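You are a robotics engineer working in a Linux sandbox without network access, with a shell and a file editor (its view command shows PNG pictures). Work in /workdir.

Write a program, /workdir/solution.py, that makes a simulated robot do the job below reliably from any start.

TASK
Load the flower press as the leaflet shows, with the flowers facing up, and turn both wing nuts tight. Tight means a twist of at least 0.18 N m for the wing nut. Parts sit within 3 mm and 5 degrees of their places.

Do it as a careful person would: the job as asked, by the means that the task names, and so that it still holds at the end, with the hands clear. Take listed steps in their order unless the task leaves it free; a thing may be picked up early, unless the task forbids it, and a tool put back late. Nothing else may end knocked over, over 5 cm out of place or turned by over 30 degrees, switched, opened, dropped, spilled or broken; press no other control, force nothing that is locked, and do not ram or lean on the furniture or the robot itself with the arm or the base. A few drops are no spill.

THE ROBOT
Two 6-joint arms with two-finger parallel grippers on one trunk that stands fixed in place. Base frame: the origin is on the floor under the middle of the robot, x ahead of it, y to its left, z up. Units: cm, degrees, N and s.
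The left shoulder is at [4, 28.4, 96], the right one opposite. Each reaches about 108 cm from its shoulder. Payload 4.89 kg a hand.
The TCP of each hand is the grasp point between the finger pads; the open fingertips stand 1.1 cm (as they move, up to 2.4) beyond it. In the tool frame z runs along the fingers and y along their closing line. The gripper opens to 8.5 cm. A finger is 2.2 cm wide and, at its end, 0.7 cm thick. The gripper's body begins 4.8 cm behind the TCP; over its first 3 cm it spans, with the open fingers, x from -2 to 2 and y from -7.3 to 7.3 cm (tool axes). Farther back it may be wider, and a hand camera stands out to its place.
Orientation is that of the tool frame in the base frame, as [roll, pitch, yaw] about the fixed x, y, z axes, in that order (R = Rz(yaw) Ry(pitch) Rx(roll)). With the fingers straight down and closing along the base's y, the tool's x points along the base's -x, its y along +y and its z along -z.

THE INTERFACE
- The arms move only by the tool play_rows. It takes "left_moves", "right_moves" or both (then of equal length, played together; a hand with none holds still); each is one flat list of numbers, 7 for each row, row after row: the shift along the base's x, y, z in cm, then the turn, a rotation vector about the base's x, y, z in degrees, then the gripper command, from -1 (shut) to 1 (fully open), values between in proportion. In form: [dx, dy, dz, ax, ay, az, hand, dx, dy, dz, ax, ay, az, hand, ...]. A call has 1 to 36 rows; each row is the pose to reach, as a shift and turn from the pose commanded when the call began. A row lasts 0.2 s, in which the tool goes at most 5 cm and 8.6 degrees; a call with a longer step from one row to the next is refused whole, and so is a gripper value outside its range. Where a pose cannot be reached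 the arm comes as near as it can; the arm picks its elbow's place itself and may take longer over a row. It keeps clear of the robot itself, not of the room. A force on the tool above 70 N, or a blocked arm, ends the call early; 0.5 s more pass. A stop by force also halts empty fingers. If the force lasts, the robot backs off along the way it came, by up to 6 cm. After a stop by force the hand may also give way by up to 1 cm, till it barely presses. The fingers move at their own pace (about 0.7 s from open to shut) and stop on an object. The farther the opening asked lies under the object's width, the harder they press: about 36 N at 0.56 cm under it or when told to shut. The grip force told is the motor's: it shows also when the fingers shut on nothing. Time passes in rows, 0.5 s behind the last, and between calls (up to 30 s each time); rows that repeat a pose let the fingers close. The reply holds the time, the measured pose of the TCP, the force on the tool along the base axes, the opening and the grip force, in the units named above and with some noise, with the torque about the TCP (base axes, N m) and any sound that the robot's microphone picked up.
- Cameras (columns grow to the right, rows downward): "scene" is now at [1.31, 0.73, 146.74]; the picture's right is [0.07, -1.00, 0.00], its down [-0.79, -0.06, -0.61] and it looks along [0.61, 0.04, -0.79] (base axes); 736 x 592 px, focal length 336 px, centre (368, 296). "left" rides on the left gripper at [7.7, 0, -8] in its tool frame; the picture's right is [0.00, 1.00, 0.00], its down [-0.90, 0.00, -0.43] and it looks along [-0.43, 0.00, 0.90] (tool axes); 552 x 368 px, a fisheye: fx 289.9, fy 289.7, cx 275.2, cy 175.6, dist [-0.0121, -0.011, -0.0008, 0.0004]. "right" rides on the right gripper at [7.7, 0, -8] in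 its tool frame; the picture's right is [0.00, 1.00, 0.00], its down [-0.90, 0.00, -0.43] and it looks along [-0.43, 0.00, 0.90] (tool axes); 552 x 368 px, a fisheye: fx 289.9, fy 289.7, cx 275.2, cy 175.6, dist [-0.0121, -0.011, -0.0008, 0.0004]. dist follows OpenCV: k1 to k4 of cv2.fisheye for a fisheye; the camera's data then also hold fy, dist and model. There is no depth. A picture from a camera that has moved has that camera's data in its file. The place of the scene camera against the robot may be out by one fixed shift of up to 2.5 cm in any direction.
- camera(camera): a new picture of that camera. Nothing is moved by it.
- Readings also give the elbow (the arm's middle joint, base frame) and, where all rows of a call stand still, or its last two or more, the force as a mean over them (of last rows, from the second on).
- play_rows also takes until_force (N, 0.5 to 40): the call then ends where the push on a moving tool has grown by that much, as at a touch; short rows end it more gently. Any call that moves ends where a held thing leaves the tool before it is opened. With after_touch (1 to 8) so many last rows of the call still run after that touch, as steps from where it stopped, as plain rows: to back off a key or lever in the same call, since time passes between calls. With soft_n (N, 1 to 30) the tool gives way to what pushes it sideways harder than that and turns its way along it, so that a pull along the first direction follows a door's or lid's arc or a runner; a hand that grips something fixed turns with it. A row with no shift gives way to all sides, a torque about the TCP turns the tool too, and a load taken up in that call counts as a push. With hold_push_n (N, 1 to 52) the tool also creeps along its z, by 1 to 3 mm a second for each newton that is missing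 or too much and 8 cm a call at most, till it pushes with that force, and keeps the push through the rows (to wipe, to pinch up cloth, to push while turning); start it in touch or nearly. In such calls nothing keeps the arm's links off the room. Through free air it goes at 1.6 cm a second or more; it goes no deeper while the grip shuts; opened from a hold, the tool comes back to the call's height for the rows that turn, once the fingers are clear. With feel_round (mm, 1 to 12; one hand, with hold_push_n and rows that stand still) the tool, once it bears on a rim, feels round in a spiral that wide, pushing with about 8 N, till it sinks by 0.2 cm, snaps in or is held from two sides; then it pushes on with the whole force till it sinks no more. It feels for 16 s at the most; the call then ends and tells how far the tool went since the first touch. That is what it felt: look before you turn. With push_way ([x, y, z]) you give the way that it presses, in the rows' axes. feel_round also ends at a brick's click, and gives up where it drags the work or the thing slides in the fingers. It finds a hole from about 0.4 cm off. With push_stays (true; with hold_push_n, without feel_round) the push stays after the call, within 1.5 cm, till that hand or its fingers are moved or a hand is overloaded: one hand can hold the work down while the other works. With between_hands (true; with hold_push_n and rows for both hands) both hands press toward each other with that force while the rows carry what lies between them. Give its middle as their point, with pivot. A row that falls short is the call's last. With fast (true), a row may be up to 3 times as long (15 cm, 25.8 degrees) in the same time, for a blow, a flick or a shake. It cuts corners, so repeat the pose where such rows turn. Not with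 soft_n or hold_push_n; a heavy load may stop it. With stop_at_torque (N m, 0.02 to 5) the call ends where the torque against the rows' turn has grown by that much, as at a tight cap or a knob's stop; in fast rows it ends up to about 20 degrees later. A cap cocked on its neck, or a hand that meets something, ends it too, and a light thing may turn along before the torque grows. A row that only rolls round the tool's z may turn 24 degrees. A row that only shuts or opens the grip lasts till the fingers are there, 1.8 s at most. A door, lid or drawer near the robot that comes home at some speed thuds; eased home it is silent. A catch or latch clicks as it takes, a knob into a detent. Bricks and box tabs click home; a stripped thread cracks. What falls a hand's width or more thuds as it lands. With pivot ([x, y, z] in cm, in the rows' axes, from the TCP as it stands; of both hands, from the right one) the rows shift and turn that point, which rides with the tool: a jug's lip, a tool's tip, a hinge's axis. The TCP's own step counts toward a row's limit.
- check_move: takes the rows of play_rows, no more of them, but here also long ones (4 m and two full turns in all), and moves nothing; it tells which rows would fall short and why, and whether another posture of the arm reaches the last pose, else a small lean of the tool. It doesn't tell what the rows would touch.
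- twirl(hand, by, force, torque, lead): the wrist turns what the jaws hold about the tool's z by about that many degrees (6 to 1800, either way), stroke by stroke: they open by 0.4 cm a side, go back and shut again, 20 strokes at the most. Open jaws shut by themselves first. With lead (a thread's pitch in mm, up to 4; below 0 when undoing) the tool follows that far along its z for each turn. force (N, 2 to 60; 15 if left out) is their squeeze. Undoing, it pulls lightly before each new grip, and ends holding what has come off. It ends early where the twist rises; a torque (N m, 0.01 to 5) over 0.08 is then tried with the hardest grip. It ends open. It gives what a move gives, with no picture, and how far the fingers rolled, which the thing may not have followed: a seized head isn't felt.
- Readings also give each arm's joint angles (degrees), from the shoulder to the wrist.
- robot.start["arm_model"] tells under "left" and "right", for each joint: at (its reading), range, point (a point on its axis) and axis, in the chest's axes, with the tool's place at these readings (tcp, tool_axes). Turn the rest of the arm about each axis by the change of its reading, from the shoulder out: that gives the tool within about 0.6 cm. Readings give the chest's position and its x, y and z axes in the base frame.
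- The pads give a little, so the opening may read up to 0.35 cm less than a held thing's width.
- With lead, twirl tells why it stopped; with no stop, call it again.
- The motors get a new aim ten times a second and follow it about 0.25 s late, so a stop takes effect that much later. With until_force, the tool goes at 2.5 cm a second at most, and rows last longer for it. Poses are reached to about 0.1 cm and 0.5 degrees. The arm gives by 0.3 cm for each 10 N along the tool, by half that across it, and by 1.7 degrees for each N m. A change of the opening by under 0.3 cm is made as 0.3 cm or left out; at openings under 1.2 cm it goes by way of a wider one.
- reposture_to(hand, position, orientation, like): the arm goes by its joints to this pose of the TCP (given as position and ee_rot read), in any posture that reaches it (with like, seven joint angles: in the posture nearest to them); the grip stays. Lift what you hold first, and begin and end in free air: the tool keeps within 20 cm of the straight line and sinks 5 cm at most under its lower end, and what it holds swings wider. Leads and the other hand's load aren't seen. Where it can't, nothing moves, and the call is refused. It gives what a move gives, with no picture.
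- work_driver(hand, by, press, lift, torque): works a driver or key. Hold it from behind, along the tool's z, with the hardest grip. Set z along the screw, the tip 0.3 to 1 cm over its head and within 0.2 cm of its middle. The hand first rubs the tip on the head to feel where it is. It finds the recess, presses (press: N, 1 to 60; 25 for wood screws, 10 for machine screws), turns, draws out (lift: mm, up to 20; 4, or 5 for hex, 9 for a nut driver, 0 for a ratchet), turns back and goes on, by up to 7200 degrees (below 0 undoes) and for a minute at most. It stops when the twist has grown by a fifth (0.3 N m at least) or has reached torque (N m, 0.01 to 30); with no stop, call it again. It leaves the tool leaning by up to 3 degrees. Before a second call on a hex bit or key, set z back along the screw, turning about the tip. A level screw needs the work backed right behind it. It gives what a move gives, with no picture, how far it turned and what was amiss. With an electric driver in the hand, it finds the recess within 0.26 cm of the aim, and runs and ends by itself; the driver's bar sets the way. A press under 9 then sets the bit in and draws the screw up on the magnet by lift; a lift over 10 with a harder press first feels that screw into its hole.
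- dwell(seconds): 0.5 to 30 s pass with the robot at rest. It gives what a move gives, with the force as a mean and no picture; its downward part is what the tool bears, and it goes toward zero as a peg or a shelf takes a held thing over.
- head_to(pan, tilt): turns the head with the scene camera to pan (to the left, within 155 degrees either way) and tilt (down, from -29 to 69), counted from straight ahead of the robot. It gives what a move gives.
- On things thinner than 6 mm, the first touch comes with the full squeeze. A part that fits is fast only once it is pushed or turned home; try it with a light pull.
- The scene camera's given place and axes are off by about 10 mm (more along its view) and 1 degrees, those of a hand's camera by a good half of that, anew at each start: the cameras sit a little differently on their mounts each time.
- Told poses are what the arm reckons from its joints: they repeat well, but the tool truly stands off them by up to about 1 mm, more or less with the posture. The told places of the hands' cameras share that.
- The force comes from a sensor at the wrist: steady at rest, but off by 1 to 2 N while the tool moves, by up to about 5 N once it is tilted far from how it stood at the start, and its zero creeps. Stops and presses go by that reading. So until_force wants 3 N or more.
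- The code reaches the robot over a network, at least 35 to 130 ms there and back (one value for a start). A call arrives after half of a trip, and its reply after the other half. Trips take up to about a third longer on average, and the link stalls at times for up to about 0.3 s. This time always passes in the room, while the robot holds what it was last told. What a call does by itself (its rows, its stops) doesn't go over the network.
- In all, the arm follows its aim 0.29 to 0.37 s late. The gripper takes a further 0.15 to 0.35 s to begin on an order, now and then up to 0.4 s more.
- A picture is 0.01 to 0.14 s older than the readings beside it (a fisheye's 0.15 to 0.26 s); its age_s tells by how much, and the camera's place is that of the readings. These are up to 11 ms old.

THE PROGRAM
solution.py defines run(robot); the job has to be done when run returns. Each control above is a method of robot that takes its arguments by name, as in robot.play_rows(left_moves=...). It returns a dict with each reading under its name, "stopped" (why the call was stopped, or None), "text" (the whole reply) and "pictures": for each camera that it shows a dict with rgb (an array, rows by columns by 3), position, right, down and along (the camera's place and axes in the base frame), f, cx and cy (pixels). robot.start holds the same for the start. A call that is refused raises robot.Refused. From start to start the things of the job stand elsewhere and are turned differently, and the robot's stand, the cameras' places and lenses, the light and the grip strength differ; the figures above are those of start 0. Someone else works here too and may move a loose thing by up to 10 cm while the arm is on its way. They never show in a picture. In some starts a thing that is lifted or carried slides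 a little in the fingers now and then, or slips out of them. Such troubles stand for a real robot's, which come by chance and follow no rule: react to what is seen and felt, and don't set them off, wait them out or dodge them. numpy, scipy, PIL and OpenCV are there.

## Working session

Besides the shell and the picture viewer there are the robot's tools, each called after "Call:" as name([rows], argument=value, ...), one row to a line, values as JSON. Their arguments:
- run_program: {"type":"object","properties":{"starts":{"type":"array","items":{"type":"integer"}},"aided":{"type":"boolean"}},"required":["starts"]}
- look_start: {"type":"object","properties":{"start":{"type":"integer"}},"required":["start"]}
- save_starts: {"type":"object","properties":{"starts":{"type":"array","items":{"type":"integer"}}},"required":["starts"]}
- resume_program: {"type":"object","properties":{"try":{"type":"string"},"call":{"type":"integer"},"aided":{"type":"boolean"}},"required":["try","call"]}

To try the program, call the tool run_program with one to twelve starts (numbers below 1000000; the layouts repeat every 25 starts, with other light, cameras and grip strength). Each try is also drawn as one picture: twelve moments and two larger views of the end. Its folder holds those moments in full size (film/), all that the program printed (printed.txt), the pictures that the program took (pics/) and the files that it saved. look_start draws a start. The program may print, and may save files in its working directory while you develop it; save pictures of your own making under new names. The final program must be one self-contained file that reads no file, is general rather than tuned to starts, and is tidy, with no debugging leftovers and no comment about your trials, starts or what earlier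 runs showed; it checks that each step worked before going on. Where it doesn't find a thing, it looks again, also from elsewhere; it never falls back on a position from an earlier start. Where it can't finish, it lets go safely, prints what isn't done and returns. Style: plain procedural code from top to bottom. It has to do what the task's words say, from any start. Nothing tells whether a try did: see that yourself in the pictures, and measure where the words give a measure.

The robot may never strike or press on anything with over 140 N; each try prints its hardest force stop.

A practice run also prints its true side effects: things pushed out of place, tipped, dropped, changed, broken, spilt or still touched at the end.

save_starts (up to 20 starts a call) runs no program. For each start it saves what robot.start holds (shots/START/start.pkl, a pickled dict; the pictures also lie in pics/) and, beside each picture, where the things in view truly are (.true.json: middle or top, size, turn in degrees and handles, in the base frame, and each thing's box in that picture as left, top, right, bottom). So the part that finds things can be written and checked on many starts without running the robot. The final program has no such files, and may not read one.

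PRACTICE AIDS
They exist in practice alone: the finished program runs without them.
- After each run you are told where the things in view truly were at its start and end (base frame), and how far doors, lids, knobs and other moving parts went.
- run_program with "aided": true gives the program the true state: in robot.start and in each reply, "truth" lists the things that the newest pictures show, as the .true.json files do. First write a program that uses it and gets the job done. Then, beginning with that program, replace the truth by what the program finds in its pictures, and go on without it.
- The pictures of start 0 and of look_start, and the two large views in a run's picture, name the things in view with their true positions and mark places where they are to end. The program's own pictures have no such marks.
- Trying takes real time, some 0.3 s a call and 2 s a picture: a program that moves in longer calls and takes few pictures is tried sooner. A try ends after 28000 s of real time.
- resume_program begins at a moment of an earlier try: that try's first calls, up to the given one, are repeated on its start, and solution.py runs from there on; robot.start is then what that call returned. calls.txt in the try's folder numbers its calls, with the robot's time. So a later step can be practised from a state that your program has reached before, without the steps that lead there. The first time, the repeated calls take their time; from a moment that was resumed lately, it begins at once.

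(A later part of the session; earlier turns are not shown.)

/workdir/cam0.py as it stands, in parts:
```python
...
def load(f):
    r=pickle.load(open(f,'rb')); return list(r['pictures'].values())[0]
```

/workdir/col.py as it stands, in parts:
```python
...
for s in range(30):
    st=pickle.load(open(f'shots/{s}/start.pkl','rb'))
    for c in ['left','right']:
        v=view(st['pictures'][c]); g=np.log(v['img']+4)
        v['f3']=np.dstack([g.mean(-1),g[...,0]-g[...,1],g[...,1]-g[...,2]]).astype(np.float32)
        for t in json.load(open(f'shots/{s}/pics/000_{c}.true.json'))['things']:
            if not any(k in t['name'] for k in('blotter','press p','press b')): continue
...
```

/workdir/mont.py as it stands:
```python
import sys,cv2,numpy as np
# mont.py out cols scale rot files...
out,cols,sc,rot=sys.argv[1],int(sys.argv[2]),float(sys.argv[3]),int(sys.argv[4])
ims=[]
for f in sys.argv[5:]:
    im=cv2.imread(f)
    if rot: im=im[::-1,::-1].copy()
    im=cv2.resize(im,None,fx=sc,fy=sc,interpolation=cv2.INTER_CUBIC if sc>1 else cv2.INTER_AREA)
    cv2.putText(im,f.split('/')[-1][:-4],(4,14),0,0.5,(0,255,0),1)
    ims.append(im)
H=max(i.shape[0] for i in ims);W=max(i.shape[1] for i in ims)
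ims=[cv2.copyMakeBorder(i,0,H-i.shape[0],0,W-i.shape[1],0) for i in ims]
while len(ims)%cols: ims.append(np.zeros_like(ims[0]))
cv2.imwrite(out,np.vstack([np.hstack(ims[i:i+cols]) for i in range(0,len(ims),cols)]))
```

```bash
mkdir -p /workdir/src; cd /workdir/src; cat > a_head.py <<'E'
"""Loads the flower press as its leaflet shows and turns both wing nuts tight.

Lengths are in cm, angles in degrees. A pose is a 4 x 4 matrix in the base frame.
A part's frame stands in the middle of its underside, with x along its length.
"""
from itertools import product
from types import SimpleNamespace

import cv2
import numpy as np
from numpy.linalg import inv, norm
from scipy.optimize import least_squares, minimize
from scipy.spatial.transform import Rotation

HANDS = ("left", "right")
X, Y, Z = np.eye(3)

# The kit. The leaflet's order of layers, from the base up.
ORDER = ("pink", "plain", "blue", "plain", "yellow", "plain", "plate")
BASE = np.array([19.8, 8.0, 1.8])
BLOTTER = np.array([19.0, 5.4, 0.4])
PLATE = np.array([19.0, 5.4, 1.2])
BOLT_X, BOLT_TOP, HOLE_RADIUS = 8.0, 6.3, 0.37
RAIL_HEIGHT = 1.0
WASHER_RADIUS, WASHER_BORE, WASHER_THICK = 1.1, 0.32, 0.2
HUB_RADIUS, HUB_FLATS, HUB_HEIGHT, PITCH = 0.75, 1.39, 0.9, 0.1
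WING = np.array([(0.7, 0.25), (1.6, 0.75), (1.8, 1.4), (1.45, 1.87), (1.05, 1.8), (0.6, 0.9)])
WING_THICK = 0.28
BOARD = np.array([76.0, 34.0])

# How each part differs from the board's wood in log brightness, red/green and green/blue.
TINTS = {"plain": (0.47, -0.15, -0.25), "pink": (0.29, 0.07, -0.33), "blue": (0.30, -0.35, -0.50),
         "yellow": (0.30, -0.05, 0.40), "plate": (-0.50, 0.17, 0.01)}

# The hand, in the tool frame.
CAMERA = np.array([7.7, 0.0, -8.0])
HAND_BALLS = np.array([(0, 4.6, -6.3, 2.4), (0, -4.6, -6.3, 2.4), (0, 0, -9.5, 4.0), (0, 0, -15, 4.5),
                       (0, 0, -24, 6.5), (7.9, 0, -9.0, 2.6), (5.0, 0, -11.0, 2.0)])
FULL_OPEN = 8.5

# What the program knows as it goes.
W = SimpleNamespace()


class Trouble(Exception):
    """A step did not work out."""


# ---------------------------------------------------------------- geometry

def shift(vector):
    pose = np.eye(4)
    pose[:3, 3] = vector
    return pose


def twist(vector):
    """The turn given by a rotation vector."""
    pose = np.eye(4)
    pose[:3, :3] = cv2.Rodrigues(np.radians(np.asarray(vector, float)))[0]
    return pose


def nudge(six):
    return shift(six[:3]) @ twist(six[3:6])


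def turn_of(pose):
    return Rotation.from_matrix(pose[:3, :3]).as_rotvec(degrees=True)


def place(pose):
    return pose[:3, 3]


def axes(pose):
    return shift(-place(pose)) @ pose


def carried(pose, points):
    return np.asarray(points, float) @ pose[:3, :3].T + place(pose)


def yaw_of(pose):
    return np.degrees(np.arctan2(pose[1, 0], pose[0, 0]))


def tilt_of(pose):
    """The angle between a pose's z axis and the vertical."""
    return np.degrees(np.arccos(min(1.0, abs(pose[2, 2]))))


def level(position, yaw=0.0):
    return shift(position) @ twist(Z * yaw)


def down(yaw, tilt=0.0, lean=0.0):
    """Fingers down, camera looking toward yaw; tilt points them forward, lean to the side."""
    return twist(Z * yaw) @ twist(-Y * tilt) @ twist(X * lean) @ twist(Y * 180)


def sind(angle):
    return np.sin(np.radians(angle))


def cosd(angle):
    return np.cos(np.radians(angle))


def ring(count):
    angles = np.arange(count) * 360 / count
    return np.stack([cosd(angles), sind(angles), 0 * angles], -1)


def size_of(kind):
    return PLATE if kind == "plate" else BLOTTER


def box(pose, size):
    """A box standing on a pose, as its middle pose and half sizes."""
    return pose @ shift(Z * size[2] / 2), np.asarray(size, float) / 2


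def gaps(points, boxes):
    """Each point's distance to the nearest box."""
    local = [np.abs((points - place(pose)) @ pose[:3, :3]) - half for pose, half in boxes]
    return norm(np.maximum(local, 0), axis=-1).min(0)


def screened(eye, sights, boxes):
    """Whether each sight line, from the eye to eye + sight, runs through a box."""
    hit = np.zeros(sights.shape[:-1], bool)
    for pose, half in boxes:
        start, step = (eye - place(pose)) @ pose[:3, :3], sights @ pose[:3, :3] + 1e-9
        one, other = (-half - start) / step, (half - start) / step
        enter, leave = np.minimum(one, other).max(-1), np.maximum(one, other).min(-1)
        hit |= (enter < leave) & (enter < 1) & (leave > 0)
    return hit


E
cat > b_arms.py <<'E'
# ---------------------------------------------------------------- the arms

def learn_arm(hand):
    model = W.robot.start["arm_model"][hand]
    points, across = np.array(model["point"]), np.array(model["axis"][1])
    to_tool, tool_z = np.array(model["tcp"]) - points[5], np.array(model["tool_axes"])[:, 2]
    return SimpleNamespace(
        side=1 if hand == "left" else -1,
        root=np.array(W.robot.start["chest position"]) + points[0],
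        upper=norm(np.cross(points[3] - points[1], across)),
        fore=norm(np.cross(points[4] - points[3], across)),
        aside=abs((points[5] - points[0]) @ across),
        link=norm(np.cross(to_tool, tool_z)), hand=to_tool @ tool_z,
        limits=np.array(model["range"])[[0, 1, 3, 4, 5, 6]])


def other(hand):
    return HANDS[1 - HANDS.index(hand)]


def posture(hand, pose):
    """The six joint angles for a pose and the place of the forearm's end, or None."""
    arm, along = W.arm[hand], pose[:3, 2]
    wrist = place(pose) - arm.hand * along - arm.root
    radius = norm(wrist[:2])
    if radius < arm.aside + 1:
        return None
    swing = np.arctan2(wrist[1], wrist[0]) + arm.side * np.arcsin(arm.aside / radius)
    out = np.array([np.cos(swing), np.sin(swing), 0])
    across = np.array([-out[1], out[0], 0])
    link = ((along @ out) * Z - along[2] * out) / (np.hypot(along @ out, along[2]) + 1e-9)
    end = wrist - arm.link * link
    far, high = end @ out, end[2]
    bend = (far ** 2 + high ** 2 - arm.upper ** 2 - arm.fore ** 2) / (2 * arm.upper * arm.fore)
    if abs(bend) > 1:
        return None
    elbow = np.arccos(bend)
    shoulder = np.arctan2(far, high) - np.arctan2(arm.fore * np.sin(elbow), arm.upper + arm.fore * bend)
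    angles = [-arm.side * swing, shoulder, elbow, shoulder + elbow + np.arctan2(link[2], link @ out),
              np.arccos(-arm.side * across @ along),
              np.arctan2(-arm.side * link @ pose[:3, 1], -link @ pose[:3, 0])]
    return np.degrees(angles), arm.root + end


def tip(width):
    """How far the fingertips stand beyond the TCP at an opening."""
    return 1.1 + 0.935 * (np.sqrt(5.715 ** 2 - (width / 2 - 0.49) ** 2) - 4.30)


def fingertips(width):
    return np.array(list(product((-1.1, 1.1), (-width / 2 - 0.7, width / 2 + 0.7), [tip(width)])))


def strain(hand, pose, slack=0.5):
    """Zero for an easy pose, more near the arm's limits, infinite where it can't or mustn't go."""
    found = posture(hand, pose)
    if found is None:
        return np.inf
    angles, forearm_end = found
    limits = W.arm[hand].limits
    spare = np.minimum(angles - limits[:, 0], limits[:, 1] - angles)
    balls = np.vstack([carried(pose, HAND_BALLS[:, :3]), forearm_end])
    room = (gaps(balls, W.obstacles) - np.append(HAND_BALLS[:, 3], 7.0)).min()
    apart = norm((balls - W.arm[other(hand)].root)[:, :2], axis=1).min()
    if spare.min() < 3 or spare[2] < 7 or angles[1] < -20 or room < slack or apart < 38:
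        return np.inf
    return (max(0, 28 - spare[2]) / 10 + max(0, 12 - spare[5]) / 10 + max(0, abs(angles[0]) - 55) / 15
            + max(0, 2.5 - room) + max(0, 50 - apart) / 6)


def strain_at(hand, pose, rise=7.0):
    """The strain of working at a pose and of coming down to it."""
    return strain(hand, pose) + strain(hand, shift(Z * rise) @ pose)


def swing_and_yaw(pose):
    axis = np.cross(-Z, pose[:3, 2])
    swing = axis / (norm(axis) + 1e-12) * np.degrees(np.arctan2(norm(axis), -pose[2, 2]))
    return swing, yaw_of(twist(-swing) @ pose @ twist(Y * 180))


def line(start, goal, step=4.0, long_way=False):
    """The rows of a straight move, turning the short or the long way round."""
    (swing0, yaw0), (swing1, yaw1) = swing_and_yaw(start), swing_and_yaw(goal)
    spin = (yaw1 - yaw0 + 180) % 360 - 180
    spin -= np.copysign(360, spin) * long_way
    path = place(goal) - place(start)
    count = int(max(norm(path) / step, (abs(spin) + norm(swing1 - swing0)) / 8)) + 1
    return [shift(place(start) + f * path) @ twist(swing0 + f * (swing1 - swing0)) @ down(yaw0 + f * spin)
            for f in np.arange(1, count + 1) / count]


def passable(hand, rows, parts):
    """Whether the arm can follow the rows and keep the given points of the hand clear."""
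    for row in rows:
        if np.isinf(strain(hand, row, 0.2)) or gaps(carried(row, parts), W.obstacles).min() < 1.0:
            return False
    wrists = [posture(hand, row)[0][5] for row in rows]
    return np.abs(np.diff(wrists)).max(initial=0) < 90


def route(hand, goal, width):
    """Rows that go up, across and down to a pose, as low as is safe."""
    start = W.aim[hand]
    parts = np.vstack([fingertips(width), W.load[hand]])
    for height in W.top + np.array([0, 9, 12, 16, 22, 30, 38]):
        one, two = (shift(Z * max(0, height - end[2, 3])) @ end for end in (start, goal))
        for long_way in (False, True):
            across = line(one, two, long_way=long_way)
            if passable(hand, [one] + across, parts):
                return line(start, one) + across + line(two, goal)
    raise Trouble(f"the {hand} arm has no way there")


def measured(hand):
    pose = shift(W.reply[hand + "_position"])
    pose[:3, :3] = Rotation.from_euler("xyz", W.reply[hand + "_ee_rot"], degrees=True).as_matrix()
    return pose


def opening(hand):
    return W.reply[hand + "_gripper_width"]


def play(hand, rows, width=None, rest=2, **options):
    """Leads the hand through the rows. True where a touch or twist that was asked for ended it."""
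    if width is not None:
        W.width[hand] = width
    grip = np.clip(2 * W.width[hand] / FULL_OPEN - 1, -1, 1)
    rows = rows + rows[-1:] * rest
    while rows:
        start, numbers, count = W.aim[hand], [], 0
        for row in rows[:36]:
            spin = turn_of(row @ inv(start))
            if norm(spin) > 160:
                break
            numbers += [*(place(row) - place(start)), *spin, grip]
            count += 1
        W.reply = W.robot.play_rows(**{hand + "_moves": [float(n) for n in numbers]}, **options)
        W.aim[hand], rows = rows[count - 1], rows[count:]
        stopped, short = W.reply["stopped"], "out of reach" in W.reply["text"]
        if stopped or short:
            W.aim[hand] = measured(hand)
            if stopped and "asked" in stopped:
                return True
            raise Trouble(stopped or f"the {hand} arm fell short")
    return False


def move(hand, goal, width=None, step=4.0, **options):
    return play(hand, line(W.aim[hand], goal, step), width, **options)


def lift(hand, height, **options):
    return move(hand, shift(Z * height) @ W.aim[hand], **options)


def set_opening(hand, width):
    play(hand, [W.aim[hand]], width, rest=3)


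def settle(hand, goal):
    """Moves to a pose in free air and takes out what the arm is off by."""
    move(hand, goal)
    for _ in range(3):
        now = measured(hand)
        miss, spin = place(goal) - place(now), turn_of(goal @ inv(now))
        if np.abs(miss).max() < 0.06 and abs(spin[2]) < 0.25 and norm(spin) < 0.8:
            break
        gain = 1.0 if norm(miss) > 0.2 else 0.7
        W.aim[hand] = shift(place(goal) - gain * miss) @ twist(-gain * spin) @ axes(goal)
        move(hand, goal)


def park(hand):
    home = shift(W.arm[hand].root + (32, 22 * W.arm[hand].side, 20)) @ down(40 * W.arm[hand].side)
    if norm(place(W.aim[hand]) - place(home)) > 1:
        play(hand, route(hand, home, W.width[hand]))


def travel(hand, goal, width=None):
    """Takes the hand to a pose in free air, with the other arm out of the way."""
    park(other(hand))
    if norm(place(measured(hand)) - place(W.aim[hand])) > 0.25:
        W.aim[hand] = measured(hand)
    play(hand, route(hand, goal, W.width[hand] if width is None else width), width)


def survey_obstacles():
    """The table, the leaflet and basket behind the board, the racks, the loose layers and the press."""
    slope = W.board @ shift((0, 19.3, -1)) @ twist(-X * 28.5)
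    W.obstacles = [box(W.board @ shift(-Z * 20), (300, 300, 20)),
                   box(slope @ shift(Y * 20), (110, 40, 32)),
                   box(W.board @ shift(Y * 49), (110, 40, 38)),
                   box(W.base, BASE), box(W.base, (*BLOTTER[:2], BOLT_TOP))]
    W.obstacles += [box(rack @ shift(-Z * RAIL_HEIGHT), (*BLOTTER[:2], RAIL_HEIGHT)) for rack in W.racks]
    W.obstacles += [box(card.pose, size_of(card.kind)) for card in W.cards]


E
cat > c_vision.py <<'E'
# ---------------------------------------------------------------- pictures

def project(view, points):
    local = (np.asarray(points, float) - place(view.pose)) @ view.pose[:3, :3]
    radius = np.hypot(local[..., 0], local[..., 1]) + 1e-12
    angle = np.arctan2(radius, local[..., 2])
    bent = angle * np.polyval(view.lens, angle * angle)
    return view.centre + view.focal * local[..., :2] * (bent / radius)[..., None]


def sight_lines(view, pixels):
    flat = (pixels - view.centre) / view.focal
    angle = bent = norm(flat, axis=-1, keepdims=True) + 1e-12
    for _ in range(6):
        angle = bent / np.polyval(view.lens, angle * angle)
    return np.concatenate([flat * np.sin(angle) / bent, np.cos(angle)], -1) @ view.pose[:3, :3].T


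def pick_pixels(image, pixels):
    spots = pixels.astype(np.float32).reshape(-1, pixels.shape[-2], 2)
    values = cv2.remap(image, spots[..., 0], spots[..., 1], cv2.INTER_LINEAR, borderValue=(np.nan,) * 3)
    return values.reshape(*pixels.shape[:-1], *image.shape[2:])


def sample(view, points):
    return pick_pixels(view.tint, project(view, points))


def top_view(view, centre, radius, pitch):
    """The picture laid out on a level square around a point, and the points of that square."""
    steps = np.arange(-int(radius / pitch), int(radius / pitch) + 1) * pitch
    points = centre + steps[None, :, None] * X + steps[:, None, None] * Y
    return sample(view, points), points


def hand_boxes(tool, width):
    """What hides the view: fingers, their links and the palm."""
    boxes = [(tool @ shift(-Z * 9), np.array([4.0, 7.5, 3.4]))]
    for side in (-1, 1):
        boxes += [(tool @ shift((0, side * (width / 2 + 0.7), tip(width) - 2.2)), np.array([1.3, 0.8, 2.35])),
                  (tool @ shift((0, side * (width / 2 + 3.3), tip(width) - 5.6)), np.array([2.1, 3.5, 3.1]))]
    return boxes


def make_view(picture, hand):
    """A hand's picture as log brightness, red/green and green/blue, blank where the hand hides it."""
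    told = shift(picture["position"])
    frame = np.array([picture["right"], picture["down"], picture["along"]]).T
    told[:3, :3] = Rotation.from_matrix(frame).as_matrix()
    red, green, blue = np.log(picture["rgb"].astype(np.float32) + 6).transpose(2, 0, 1)
    view = SimpleNamespace(
        told=told, pose=told @ nudge(W.mount[hand]), tool=measured(hand), covers=[],
        focal=np.array([picture["f"], picture["fy"]]), centre=np.array([picture["cx"], picture["cy"]]),
        lens=[*picture["dist"][::-1], 1.0], tint=np.dstack([(red + green + blue) / 3, red - green, green - blue]))
    pixels = np.dstack(np.meshgrid(np.arange(red.shape[1]), np.arange(red.shape[0])))[::2, ::2]
    hidden = screened(place(view.pose), 30 * sight_lines(view, pixels), hand_boxes(view.tool, opening(hand)))
    view.tint[cv2.resize(hidden.astype(np.uint8), red.shape[::-1]) > 0] = np.nan
    return view


def look(hand):
    return make_view(W.robot.camera(camera=hand)["pictures"][hand], hand)


def vantage(hand, target, height, yaws, ahead=12.0, tilts=(0, -12, 12, -24, 24, 34)):
    """The easiest pose that has the camera that high over a target, which lies that far ahead of the fingers' line."""
    best = np.inf, None
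    for tilt, lean, (rank, yaw) in product(tilts, (0, -12, 12), enumerate(yaws)):
        cost = abs(tilt - tilts[0]) / 8 + abs(lean) / 6 + rank / 20
        if cost >= best[0]:
            continue
        pose = down(yaw, tilt, lean)
        sight = carried(pose, (-sind(ahead), 0, cosd(ahead)))
        pose = shift(target + sight * height / sight[2] - carried(pose, CAMERA)) @ pose
        parts = carried(pose, np.vstack([fingertips(0.0), fingertips(FULL_OPEN), W.load[hand]]))
        if gaps(parts, W.obstacles).min() > 1.2:
            best = min(best, (cost + strain(hand, pose), pose), key=lambda option: option[0])
    return best


def yaws_from(hand):
    """All headings, the nearest to the hand's present one first."""
    return swing_and_yaw(W.aim[hand])[1] + np.array([0, 30, -30, 60, -60, 90, -90, 120, -120, 150, -150, 180])


def look_at(hand, target, height, yaws=None, width=None, **how):
    cost, pose = vantage(hand, target, height, yaws_from(hand) if yaws is None else yaws, **how)
    if np.isinf(cost):
        raise Trouble(f"the {hand} camera can't get there")
    travel(hand, pose, width)
    return look(hand)


# ---------------------------------------------------------------- outlines

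def box_outline(size, eye):
    """Points on a box's silhouette from an eye in its frame, with their outward and running directions."""
    rows = []
    for axis, sign in product((0, 1), (-1, 1)):
        outward, running = sign * np.eye(3)[axis], np.eye(3)[1 - axis]
        height = 0.0 if eye @ outward > size[axis] / 2 else size[2]
        half = size[1 - axis] / 2 - 0.2
        for along in np.linspace(-half, half, 36):
            rows.append([outward * size[axis] / 2 + running * along + Z * height, outward, running])
    return np.array(rows)


def circle_outline(centre, radius, count, sign=1):
    return np.stack([centre + radius * ring(count), sign * ring(count), np.cross(Z, ring(count))], 1)


def base_outline(eye):
    return box_outline(BASE, eye)


def card_outline(kind):
    size = size_of(kind)
    holes = [circle_outline(X * x + Z * size[2], HOLE_RADIUS, 12, -1) for x in (-BOLT_X, BOLT_X)]
    return lambda eye: np.vstack([box_outline(size, eye), *holes])


def washer_outline(eye):
    rim = circle_outline(Z * WASHER_THICK, WASHER_RADIUS, 40)
    rim[:, 0, 2] *= rim[:, 1] @ eye < WASHER_RADIUS
    return np.vstack([rim, circle_outline(Z * WASHER_THICK, WASHER_BORE, 12, -1)])


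def crossings(view, pose, outline, reach):
    """Where the picture's edges cross an outline: points, edge pixels, normals and edge sizes."""
    model = outline(carried(inv(pose), place(view.pose)))
    points = carried(pose, model[:, 0])
    pixels = project(view, points)
    running = project(view, carried(pose, model[:, 0] + 0.01 * model[:, 2])) - pixels
    outward = project(view, carried(pose, model[:, 0] + 0.01 * model[:, 1])) - pixels
    running /= norm(running, axis=1, keepdims=True)
    normals = running[:, ::-1] * (1, -1)
    normals *= np.sign((normals * outward).sum(1, keepdims=True))
    span = max(2.0, reach * view.focal[0] / norm(place(pose) - place(view.pose)))
    offsets = np.arange(-int(2 * span) - 3, int(2 * span) + 4) / 2
    across = pixels[:, None] + offsets[:, None] * normals[:, None]
    profile = np.mean([pick_pixels(view.tint, across + k * running[:, None]) for k in (-1, 0, 1)], 0)
    steps = norm((profile[:, 4:] - profile[:, :-4]) * (1.0, 1.5, 1.2), axis=-1)
    offsets = offsets[2:-2]
    seen = ~np.isnan(steps).any(1) & ~screened(place(view.pose), points - place(view.pose), view.covers)
    steps = steps[seen]
    peak = (steps * np.exp(-0.5 * (offsets / span) ** 2))[:, 1:-1].argmax(1) + 1
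    before, size, after = (steps[np.arange(len(steps)), peak + k] for k in (-1, 0, 1))
    found = offsets[peak] + 0.5 * np.clip((after - before) / (2 * np.maximum(2 * size - before - after, 1e-4)), -2, 2)
    return model[seen, 0], pixels[seen] + found[:, None] * normals[seen], normals[seen], size


def fit(views, pose, outline, freedom, reaches=(0.6, 0.35, 0.2, 0.12)):
    """The pose, near the given one, whose outline lies on the pictures' edges, and the share of it that does."""
    free = np.zeros(7)
    freedom = np.append(freedom, 0.5)
    for reach in reaches:
        edges = [crossings(view, pose @ nudge(free), outline, reach) for view in views]
        sizes = np.concatenate([edge[3] for edge in edges])
        if len(sizes) < 12:
            return pose, 0.0
        weights = np.clip(sizes / 0.15, 0, 1)

        def misses(trial):
            now = pose @ nudge(trial)
            return trial[6] + np.concatenate([((project(view, carried(now, points)) - pixels) * normals).sum(1)
                                              for view, (points, pixels, normals, _) in zip(views, edges)])

        scale = max(0.5, 4 * reach)
        for _ in range(4):
            miss = misses(free)
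            slopes = np.array([misses(free + 1e-3 * unit) - miss for unit in np.eye(7)]).T / 1e-3
            trust = weights / (1 + (miss / scale) ** 2)
            free -= np.linalg.solve(slopes.T @ (trust[:, None] * slopes) + np.diag(freedom ** -2.0),
                                    slopes.T @ (trust * miss) + free / freedom ** 2)
    return pose @ nudge(free), np.mean((np.abs(misses(free)) < 1.0) & (sizes > 0.05))


def find_oblongs(view, centre, radius, size, least=2.6):
    """Level oblongs of a size whose tops lie at the centre's height, best first: score, pose and tint."""
    pitch = 0.25
    image, points = top_view(view, centre, radius + size[0] / 2 + 1, pitch)
    middle = (len(image) - 1) / 2
    half_length, half_width = (int(round(side / 2 / pitch)) for side in size[:2])
    near = norm(points - centre, axis=-1) < radius
    found = []
    for yaw in range(0, 180, 3):
        spin = cv2.getRotationMatrix2D((middle, middle), yaw, 1)
        turned = cv2.warpAffine(image, spin, image.shape[:2], borderValue=(np.nan,) * 3)
        sides = []
        for axis, half, window in ((0, half_width, (2 * half_length - 3, 1)), (1, half_length, (1, 2 * half_width - 3))):
            step = np.roll(turned, 2, axis) - np.roll(turned, -2, axis)
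            known = cv2.blur(np.isfinite(step[..., 0]).astype(np.float32), window)[..., None]
            step = cv2.blur(np.nan_to_num(step).clip(-0.8, 0.8), window) / np.maximum(known, 0.6)
            sides += [np.roll(step, -half, axis), -np.roll(step, half, axis)]
        tint = sum(sides) / 4
        heading = tint * np.float32((0.3, 1.5, 1.5))
        heading /= np.sqrt(np.einsum("ijk,ijk->ij", heading, heading))[..., None] + 1e-6
        votes = [np.tanh(np.einsum("ijk,ijk->ij", side, heading) / 0.2) for side in sides]
        score = (sum(votes) - np.abs(votes[0] - votes[1])) * near
        for row, column in np.argwhere((score > least) & (score == cv2.dilate(score, np.ones((9, 9), np.uint8)))):
            position = carried(level(centre, yaw), points[row, column] - centre) - Z * size[2]
            found.append(SimpleNamespace(score=score[row, column], pose=level(position, yaw), tint=tint[row, column]))
    best = []
    for option in sorted(found, key=lambda option: -option.score):
        if all(norm(place(option.pose) - place(kept.pose)) > 4.0 for kept in best):
            best.append(option)
    return best


def kind_of(tint):
    """The kind of layer whose tint is most like this one, if any is."""
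    stress = np.array([0.3, 1.5, 1.0])
    likeness = {kind: (tint * stress) @ (known * stress) / norm(tint * stress) / norm(known * stress)
                for kind, known in TINTS.items()}
    kind = max(likeness, key=likeness.get)
    return kind if likeness[kind] > 0.85 else None


E
cd ..; cat > t_find.py <<'E'
import pickle,json,time,sys
exec(open('src/a_head.py').read()+open('src/b_arms.py').read()+open('src/c_vision.py').read())
W.mount={h:np.zeros(6) for h in HANDS}
for s in range(int(sys.argv[1]),int(sys.argv[2])):
    st=pickle.load(open(f'shots/{s}/start.pkl','rb')); W.reply=st
    th={}
    for c in ['scene','left','right']:
        for t in json.load(open(f'shots/{s}/pics/000_{c}.true.json'))['things']:
            if any(k in t['name'] for k in('blotter','press p','press b')): th[tuple(t['centre'])]=t
    for h in HANDS:
        t0=time.time(); v=make_view(st['pictures'][h],h); c=place(v.pose)*[1,1,0]+[12,0,76.4]
        o=''
        for size,cz in((BLOTTER,0),(BASE,0.4)):
          for f in find_oblongs(v,c+Z*cz,35,size):
            k=kind_of(f.tint)
            if size is BASE and k!='plate': continue
            t=min(th.values(),key=lambda t:norm(t['centre'][:2]-place(f.pose)[:2])); d=norm(t['centre'][:2]-place(f.pose)[:2])
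            p,q=fit([v],f.pose,card_outline(k) if size is BLOTTER else base_outline,(2,2,0.7,2,2,5))
            name='base' if size is BASE else k
            ok=d<1.8 and name and name in t['name']
            o+=f" {name}{'' if ok else '!!'+t['name'][:9].replace(' ','')+f'/{d:.0f}'}({f.score:.1f},{q:.2f})"
        print(s,h[0],f'{time.time()-t0:.1f}',o)
        if s==0:
            im=st['pictures'][h]['rgb'].copy(); im[np.isnan(v.tint[...,0])]//=np.array([1,3,3],np.uint8); im[np.isnan(v.tint[...,0]),0]|=64; cv2.imwrite(f'm{h}.png',im[::-1,::-1,::-1])
E
python t_find.py 0 15; python mont.py m.png 2 1 0 mleft.png mright.png
```

```text
0 l 2.0  plain(3.8,1.00) yellow(3.8,0.95) None!!plainblo/26(2.9,0.48) pink(2.9,1.00) plain!!plainblo/6(2.8,0.22) None!!plainblo/21(2.8,0.56) plate!!plainblo/19(2.7,0.28) None!!yellowfl/6(2.7,0.44) None!!pressbas/28(2.6,0.41) base(3.5,0.98) base!!pinkflow/4(2.7,0.55)
0 r 2.6  None!!presspla/30(3.6,0.60) None!!presspla/37(3.5,0.48) None!!presspla/32(3.5,0.71) None!!presspla/27(3.4,0.49) plate(3.3,0.99) None!!presspla/41(3.3,0.43) None!!presspla/51(3.3,0.39) None!!presspla/43(3.2,0.38) None!!presspla/27(3.2,0.43) blue(3.2,1.00) None!!presspla/47(3.2,0.40) plate!!presspla/26(3.1,0.38) plate!!presspla/22(3.1,0.28) None!!presspla/36(3.0,0.77) None!!presspla/37(3.0,0.48) None!!presspla/26(3.0,0.35) None!!presspla/46(2.9,0.59) None!!presspla/39(2.9,0.51) None!!presspla/41(2.9,0.52) None!!presspla/39(2.9,0.40) None!!presspla/30(2.9,0.40) None!!presspla/22(2.9,0.40) None!!presspla/26(2.8,0.27) yellow!!blueflow/14(2.8,0.51) None!!presspla/36(2.8,0.47) None!!presspla/34(2.8,0.57) None!!presspla/32(2.7,0.55) None!!presspla/24(2.7,0.19) None!!presspla/16(2.7,0.20) None!!presspla/55(2.7,0.49) None!!pressbas/20(2.6,0.25) base!!presspla/32(3.8,0.63) base!!presspla/0(3.7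,0.74) base!!presspla/7(2.8,0.54) base!!presspla/22(2.7,0.36) base!!presspla/26(2.7,0.42)
1 l 2.1  plain(3.9,0.95) yellow(3.8,0.95) pink(3.7,0.99) None!!presspla/30(3.2,0.39) None!!plainblo/24(3.0,0.51) pink!!pinkflow/8(3.0,0.40) None!!pressbas/6(2.9,0.45) plain!!plainblo/6(2.8,0.47) None!!plainblo/27(2.8,0.46) plate!!yellowfl/20(2.7,0.42) None!!pressbas/9(2.7,0.31) None!!pinkflow/8(2.6,0.25) None!!yellowfl/6(2.6,0.52) plain!!plainblo/12(2.6,0.42) plain!!plainblo/6(2.6,0.22) base(3.4,0.97) base!!plainblo/4(2.9,0.55) base!!plainblo/28(2.8,0.49) base!!pressbas/9(2.8,0.38) base!!plainblo/5(2.7,0.52) base!!pressbas/5(2.6,0.47)
1 r 2.4  None!!presspla/37(3.9,0.83) None!!presspla/28(3.7,0.47) None!!presspla/32(3.5,0.60) None!!presspla/24(3.5,0.50) None!!presspla/41(3.4,0.40) None!!presspla/44(3.4,0.45) None!!presspla/23(3.3,0.54) None!!presspla/46(3.3,0.52) None!!presspla/50(3.3,0.42) None!!presspla/27(3.2,0.49) plate!!presspla/3(3.2,0.39) None!!presspla/24(3.1,0.39) plate!!presspla/29(3.0,0.34) None!!presspla/36(2.9,0.45) None!!presspla/40(2.9,0.56) plate!!presspla/25(2.9,0.41) plate!!presspla/2(2.8,0.41) None!!presspla/12(2.7,0.30) None!!presspla/34(2.7,0.55) None!!presspla/37(2.7,0.46) None!!presspla/13(2.7,0.35) None!!blueflow/15(2.7,0.60) None!!presspla/38(2.7,0.46) None!!presspla/21(2.7,0.41) None!!presspla/26(2.7,0.49) None!!presspla/28(2.6,0.31) None!!presspla/17(2.6,0.36) None!!presspla/27(2.6,0.48) base!!presspla/1(3.8,0.81) base!!presspla/8(2.6,0.53)
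2 l 2.0  yellow(3.6,0.95) None!!plainblo/21(2.9,0.48) plain(2.8,1.00) plate!!plainblo/10(2.8,0.36) None!!yellowfl/25(2.7,0.40) plate!!pressbas/12(2.7,0.36) None!!pressbas/21(2.7,0.43) None!!yellowfl/25(2.7,0.49) base(3.5,1.00) base!!plainblo/20(2.7,0.43)
2 r 2.5  blue(3.7,1.00) None!!presspla/35(3.7,0.85) None!!presspla/31(3.4,0.77) plate(3.4,0.95) None!!presspla/39(3.4,0.51) None!!presspla/25(3.4,0.41) None!!presspla/8(3.3,0.38) None!!presspla/35(3.1,0.36) None!!presspla/45(3.0,0.60) None!!blueflow/8(3.0,0.37) None!!blueflow/18(3.0,0.54) None!!presspla/46(2.9,0.50) plate!!presspla/21(2.9,0.43) None!!presspla/28(2.9,0.48) None!!presspla/49(2.9,0.41) None!!presspla/26(2.9,0.24) None!!presspla/26(2.8,0.37) None!!presspla/37(2.8,0.68) None!!presspla/44(2.8,0.30) None!!presspla/24(2.8,0.23) plate!!pressbas/10(2.8,0.33) None!!presspla/12(2.7,0.32) None!!presspla/17(2.7,0.24) plate!!presspla/4(2.7,0.25) plate!!presspla/31(2.7,0.42) None!!presspla/35(2.7,0.51) None!!presspla/52(2.7,0.37) plate!!pressbas/5(2.6,0.27) None!!presspla/15(2.6,0.23) base!!presspla/0(3.7,0.80) base(3.6,0.99) base!!presspla/29(3.4,0.43) base!!presspla/40(2.9,0.49) base!!presspla/7(2.7,0.41)
3 l 2.0  plain(3.9,1.00) yellow(3.8,0.93) None!!presspla/31(3.2,0.48) pink(3.0,1.00) plate!!pressbas/5(2.9,0.60) plain!!plainblo/6(2.9,0.22) plate!!plainblo/20(2.8,0.30) plain!!plainblo/6(2.8,0.52) None!!yellowfl/12(2.8,0.46) pink!!pinkflow/4(2.8,0.69) None!!plainblo/27(2.7,0.49) plate!!pressbas/22(2.7,0.61) None!!plainblo/24(2.7,0.52) plain!!yellowfl/6(2.7,0.57) None!!yellowfl/5(2.6,0.41) plate!!plainblo/5(2.6,0.32) None!!pinkflow/9(2.6,0.43) base(3.6,0.99) base!!plainblo/2(2.7,0.38) base!!pinkflow/4(2.6,0.52) base!!plainblo/2(2.6,0.28)
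3 r 2.5  None!!presspla/30(3.8,0.51) plate!!presspla/33(3.6,0.74) None!!presspla/27(3.5,0.46) None!!presspla/44(3.4,0.47) plate!!presspla/27(3.3,0.51) None!!presspla/37(3.3,0.58) None!!presspla/42(3.3,0.42) None!!presspla/37(3.3,0.89) None!!presspla/27(3.2,0.56) None!!presspla/47(3.1,0.38) None!!plainblo/30(3.1,0.50) None!!presspla/38(3.1,0.54) None!!presspla/52(3.1,0.61) None!!presspla/26(3.0,0.41) None!!presspla/21(3.0,0.49) None!!presspla/46(3.0,0.62) None!!presspla/9(2.9,0.59) plate(2.9,0.41) plate!!presspla/25(2.9,0.40) None!!presspla/43(2.9,0.53) None!!blueflow/5(2.9,0.45) None!!presspla/31(2.9,0.44) None!!presspla/23(2.8,0.27) None!!presspla/28(2.7,0.52) None!!presspla/52(2.7,0.38) None!!presspla/32(2.7,0.53) None!!presspla/37(2.7,0.51) None!!presspla/52(2.7,0.48) None!!presspla/20(2.7,0.41) plate!!blueflow/4(2.7,0.76) None!!presspla/16(2.7,0.63) blue(2.7,1.00) None!!presspla/26(2.7,0.38) None!!presspla/37(2.7,0.40) None!!presspla/48(2.6,0.29) None!!presspla/25(2.6,0.23) None!!presspla/14(2.6,0.32) base!!presspla/2(3.9,0.70) base!!presspla/32(3.8,0.53) base!!presspla/47(2.7,0.58) base!!presspla/42(2.7,0.27) base!!presspla/26(2.6,0.43) base!!presspla/32(2.6,0.51)
4 l 2.1  plain(3.9,0.96) yellow(3.8,0.97) None!!presspla/28(3.5,0.49) pink(3.1,1.00) None!!presspla/29(3.0,0.36) None!!plainblo/22(2.9,0.55) plain!!plainblo/6(2.8,0.57) None!!pressbas/28(2.8,0.62) None!!plainblo/32(2.7,0.59) None!!pressbas/23(2.6,0.36) None!!presspla/34(2.6,0.61) base(3.8,1.00) base!!presspla/29(3.2,0.51) base!!presspla/29(2.9,0.38) base!!pinkflow/4(2.7,0.51) base!!pinkflow/7(2.6,0.51) base!!pressbas/7(2.6,0.65)
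4 r 2.4  None!!presspla/31(3.8,0.50) None!!presspla/29(3.6,0.54) None!!presspla/32(3.5,0.70) None!!presspla/38(3.5,0.49) None!!presspla/39(3.4,0.45) plate!!presspla/28(3.3,0.48) None!!presspla/43(3.3,0.46) None!!presspla/39(3.2,0.51) None!!presspla/42(3.2,0.44) None!!presspla/28(3.2,0.54) None!!pressbas/30(3.1,0.54) None!!presspla/39(3.1,0.41) None!!presspla/43(3.1,0.41) None!!presspla/34(3.1,0.26) None!!presspla/23(3.1,0.49) None!!presspla/49(3.0,0.49) plate!!presspla/22(3.0,0.27) None!!presspla/53(3.0,0.43) None!!presspla/46(2.9,0.54) None!!presspla/33(2.9,0.54) None!!presspla/58(2.9,0.58) None!!presspla/36(2.9,0.68) plate!!presspla/3(2.9,0.32) None!!presspla/43(2.9,0.57) None!!presspla/28(2.8,0.35) None!!blueflow/7(2.8,0.64) None!!presspla/35(2.8,0.44) None!!presspla/28(2.7,0.43) None!!presspla/26(2.7,0.35) None!!presspla/40(2.7,0.57) None!!presspla/38(2.7,0.48) None!!plainblo/29(2.7,0.54) None!!presspla/51(2.6,0.50) None!!presspla/17(2.6,0.30) None!!presspla/8(2.6,0.45) base!!presspla/1(3.8,0.70) base!!presspla/32(3.6,0.68)
5 l 2.0  plain(3.9,0.97) yellow(3.8,0.95) pink(3.7,1.00) None!!presspla/30(3.5,0.48) None!!plainblo/31(3.1,0.46) pink!!pinkflow/8(3.0,0.30) None!!yellowfl/5(2.8,0.54) None!!yellowfl/11(2.8,0.50) None!!plainblo/7(2.7,0.26) plain!!plainblo/11(2.7,0.47) None!!plainblo/26(2.6,0.39) pink!!pinkflow/3(2.6,0.55) pink!!pinkflow/12(2.6,0.30) base(3.7,0.97)
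5 r 2.6  None!!presspla/36(3.6,0.82) None!!presspla/29(3.5,0.57) None!!presspla/32(3.5,0.77) None!!presspla/26(3.5,0.45) None!!presspla/37(3.4,0.36) blue(3.4,0.99) None!!presspla/41(3.3,0.38) None!!presspla/46(3.3,0.65) None!!presspla/26(3.3,0.54) None!!presspla/28(3.3,0.47) plate(3.2,0.99) None!!presspla/37(3.1,0.55) None!!presspla/49(3.1,0.39) None!!presspla/43(3.1,0.46) None!!presspla/21(3.0,0.46) None!!presspla/47(3.0,0.57) None!!presspla/37(3.0,0.49) None!!presspla/25(3.0,0.43) None!!presspla/41(3.0,0.47) plate!!presspla/21(3.0,0.30) None!!presspla/33(2.9,0.48) None!!presspla/47(2.9,0.43) None!!presspla/30(2.8,0.43) None!!presspla/36(2.8,0.49) None!!presspla/25(2.8,0.41) None!!presspla/53(2.8,0.46) None!!presspla/30(2.7,0.38) None!!presspla/9(2.7,0.46) None!!blueflow/7(2.7,0.70) None!!presspla/51(2.7,0.46) None!!presspla/14(2.7,0.24) None!!presspla/43(2.7,0.42) None!!presspla/16(2.7,0.62) None!!presspla/11(2.6,0.26) None!!presspla/49(2.6,0.57) base!!presspla/2(3.7,0.85) base!!presspla/46(2.7,0.38) base!!presspla/27(2.7,0.46)
6 l 2.2  plain(3.8,1.00) yellow(3.8,0.96) None!!pressbas/22(3.0,0.49) plate!!pressbas/16(2.9,0.28) None!!plainblo/20(2.8,0.39) None!!yellowfl/22(2.8,0.46) None!!yellowfl/26(2.8,0.54) None!!pressbas/28(2.7,0.51) None!!pressbas/22(2.7,0.57) None!!yellowfl/12(2.7,0.44) plain!!plainblo/8(2.6,0.39) None!!pressbas/18(2.6,0.46) None!!plainblo/14(2.6,0.38) base(3.6,1.00)
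6 r 2.6  None!!presspla/30(3.7,0.48) None!!presspla/31(3.6,0.68) plate!!presspla/26(3.5,0.54) None!!presspla/42(3.4,0.55) None!!presspla/38(3.2,0.50) None!!presspla/31(3.2,0.48) None!!presspla/50(3.2,0.58) None!!presspla/27(3.1,0.41) None!!presspla/43(3.1,0.44) None!!presspla/52(3.1,0.46) None!!presspla/33(3.1,0.50) None!!presspla/22(3.1,0.35) None!!presspla/45(3.0,0.61) None!!presspla/47(3.0,0.45) None!!presspla/33(3.0,0.55) None!!presspla/27(3.0,0.39) None!!plainblo/28(3.0,0.60) None!!presspla/29(3.0,0.47) None!!presspla/54(3.0,0.55) None!!presspla/37(2.9,0.46) None!!presspla/36(2.9,0.77) None!!presspla/9(2.9,0.65) None!!plainblo/32(2.9,0.50) None!!plainblo/21(2.9,0.47) None!!presspla/28(2.8,0.53) None!!presspla/32(2.8,0.48) None!!presspla/48(2.8,0.64) None!!presspla/24(2.8,0.38) None!!presspla/55(2.8,0.54) None!!presspla/30(2.8,0.43) None!!presspla/17(2.8,0.28) None!!presspla/37(2.7,0.63) None!!presspla/45(2.7,0.39) None!!presspla/26(2.7,0.39) None!!presspla/53(2.7,0.46) None!!presspla/37(2.6,0.46) base!!presspla/2(3.0,0.87) base!!presspla/8(3.0,0.63)
7 l 2.3  yellow(3.8,1.00) plate!!plainblo/12(3.2,0.45) plate!!pressbas/19(3.2,0.52) plate!!presspla/10(3.2,0.60) None!!pressbas/22(3.1,0.65) None!!pressbas/30(3.0,0.44) None!!plainblo/22(3.0,0.47) None!!plainblo/16(2.9,0.58) None!!pressbas/16(2.9,0.51) None!!presspla/25(2.9,0.47) None!!pressbas/20(2.9,0.34) plain(2.8,0.99) None!!yellowfl/26(2.7,0.76) None!!yellowfl/25(2.7,0.50) None!!yellowfl/8(2.6,0.61) None!!yellowfl/11(2.6,0.50) None!!yellowfl/27(2.6,0.67) base(3.9,0.98) base!!pressbas/4(3.0,0.76) base!!presspla/13(2.6,0.43) base!!pressbas/13(2.6,0.58)
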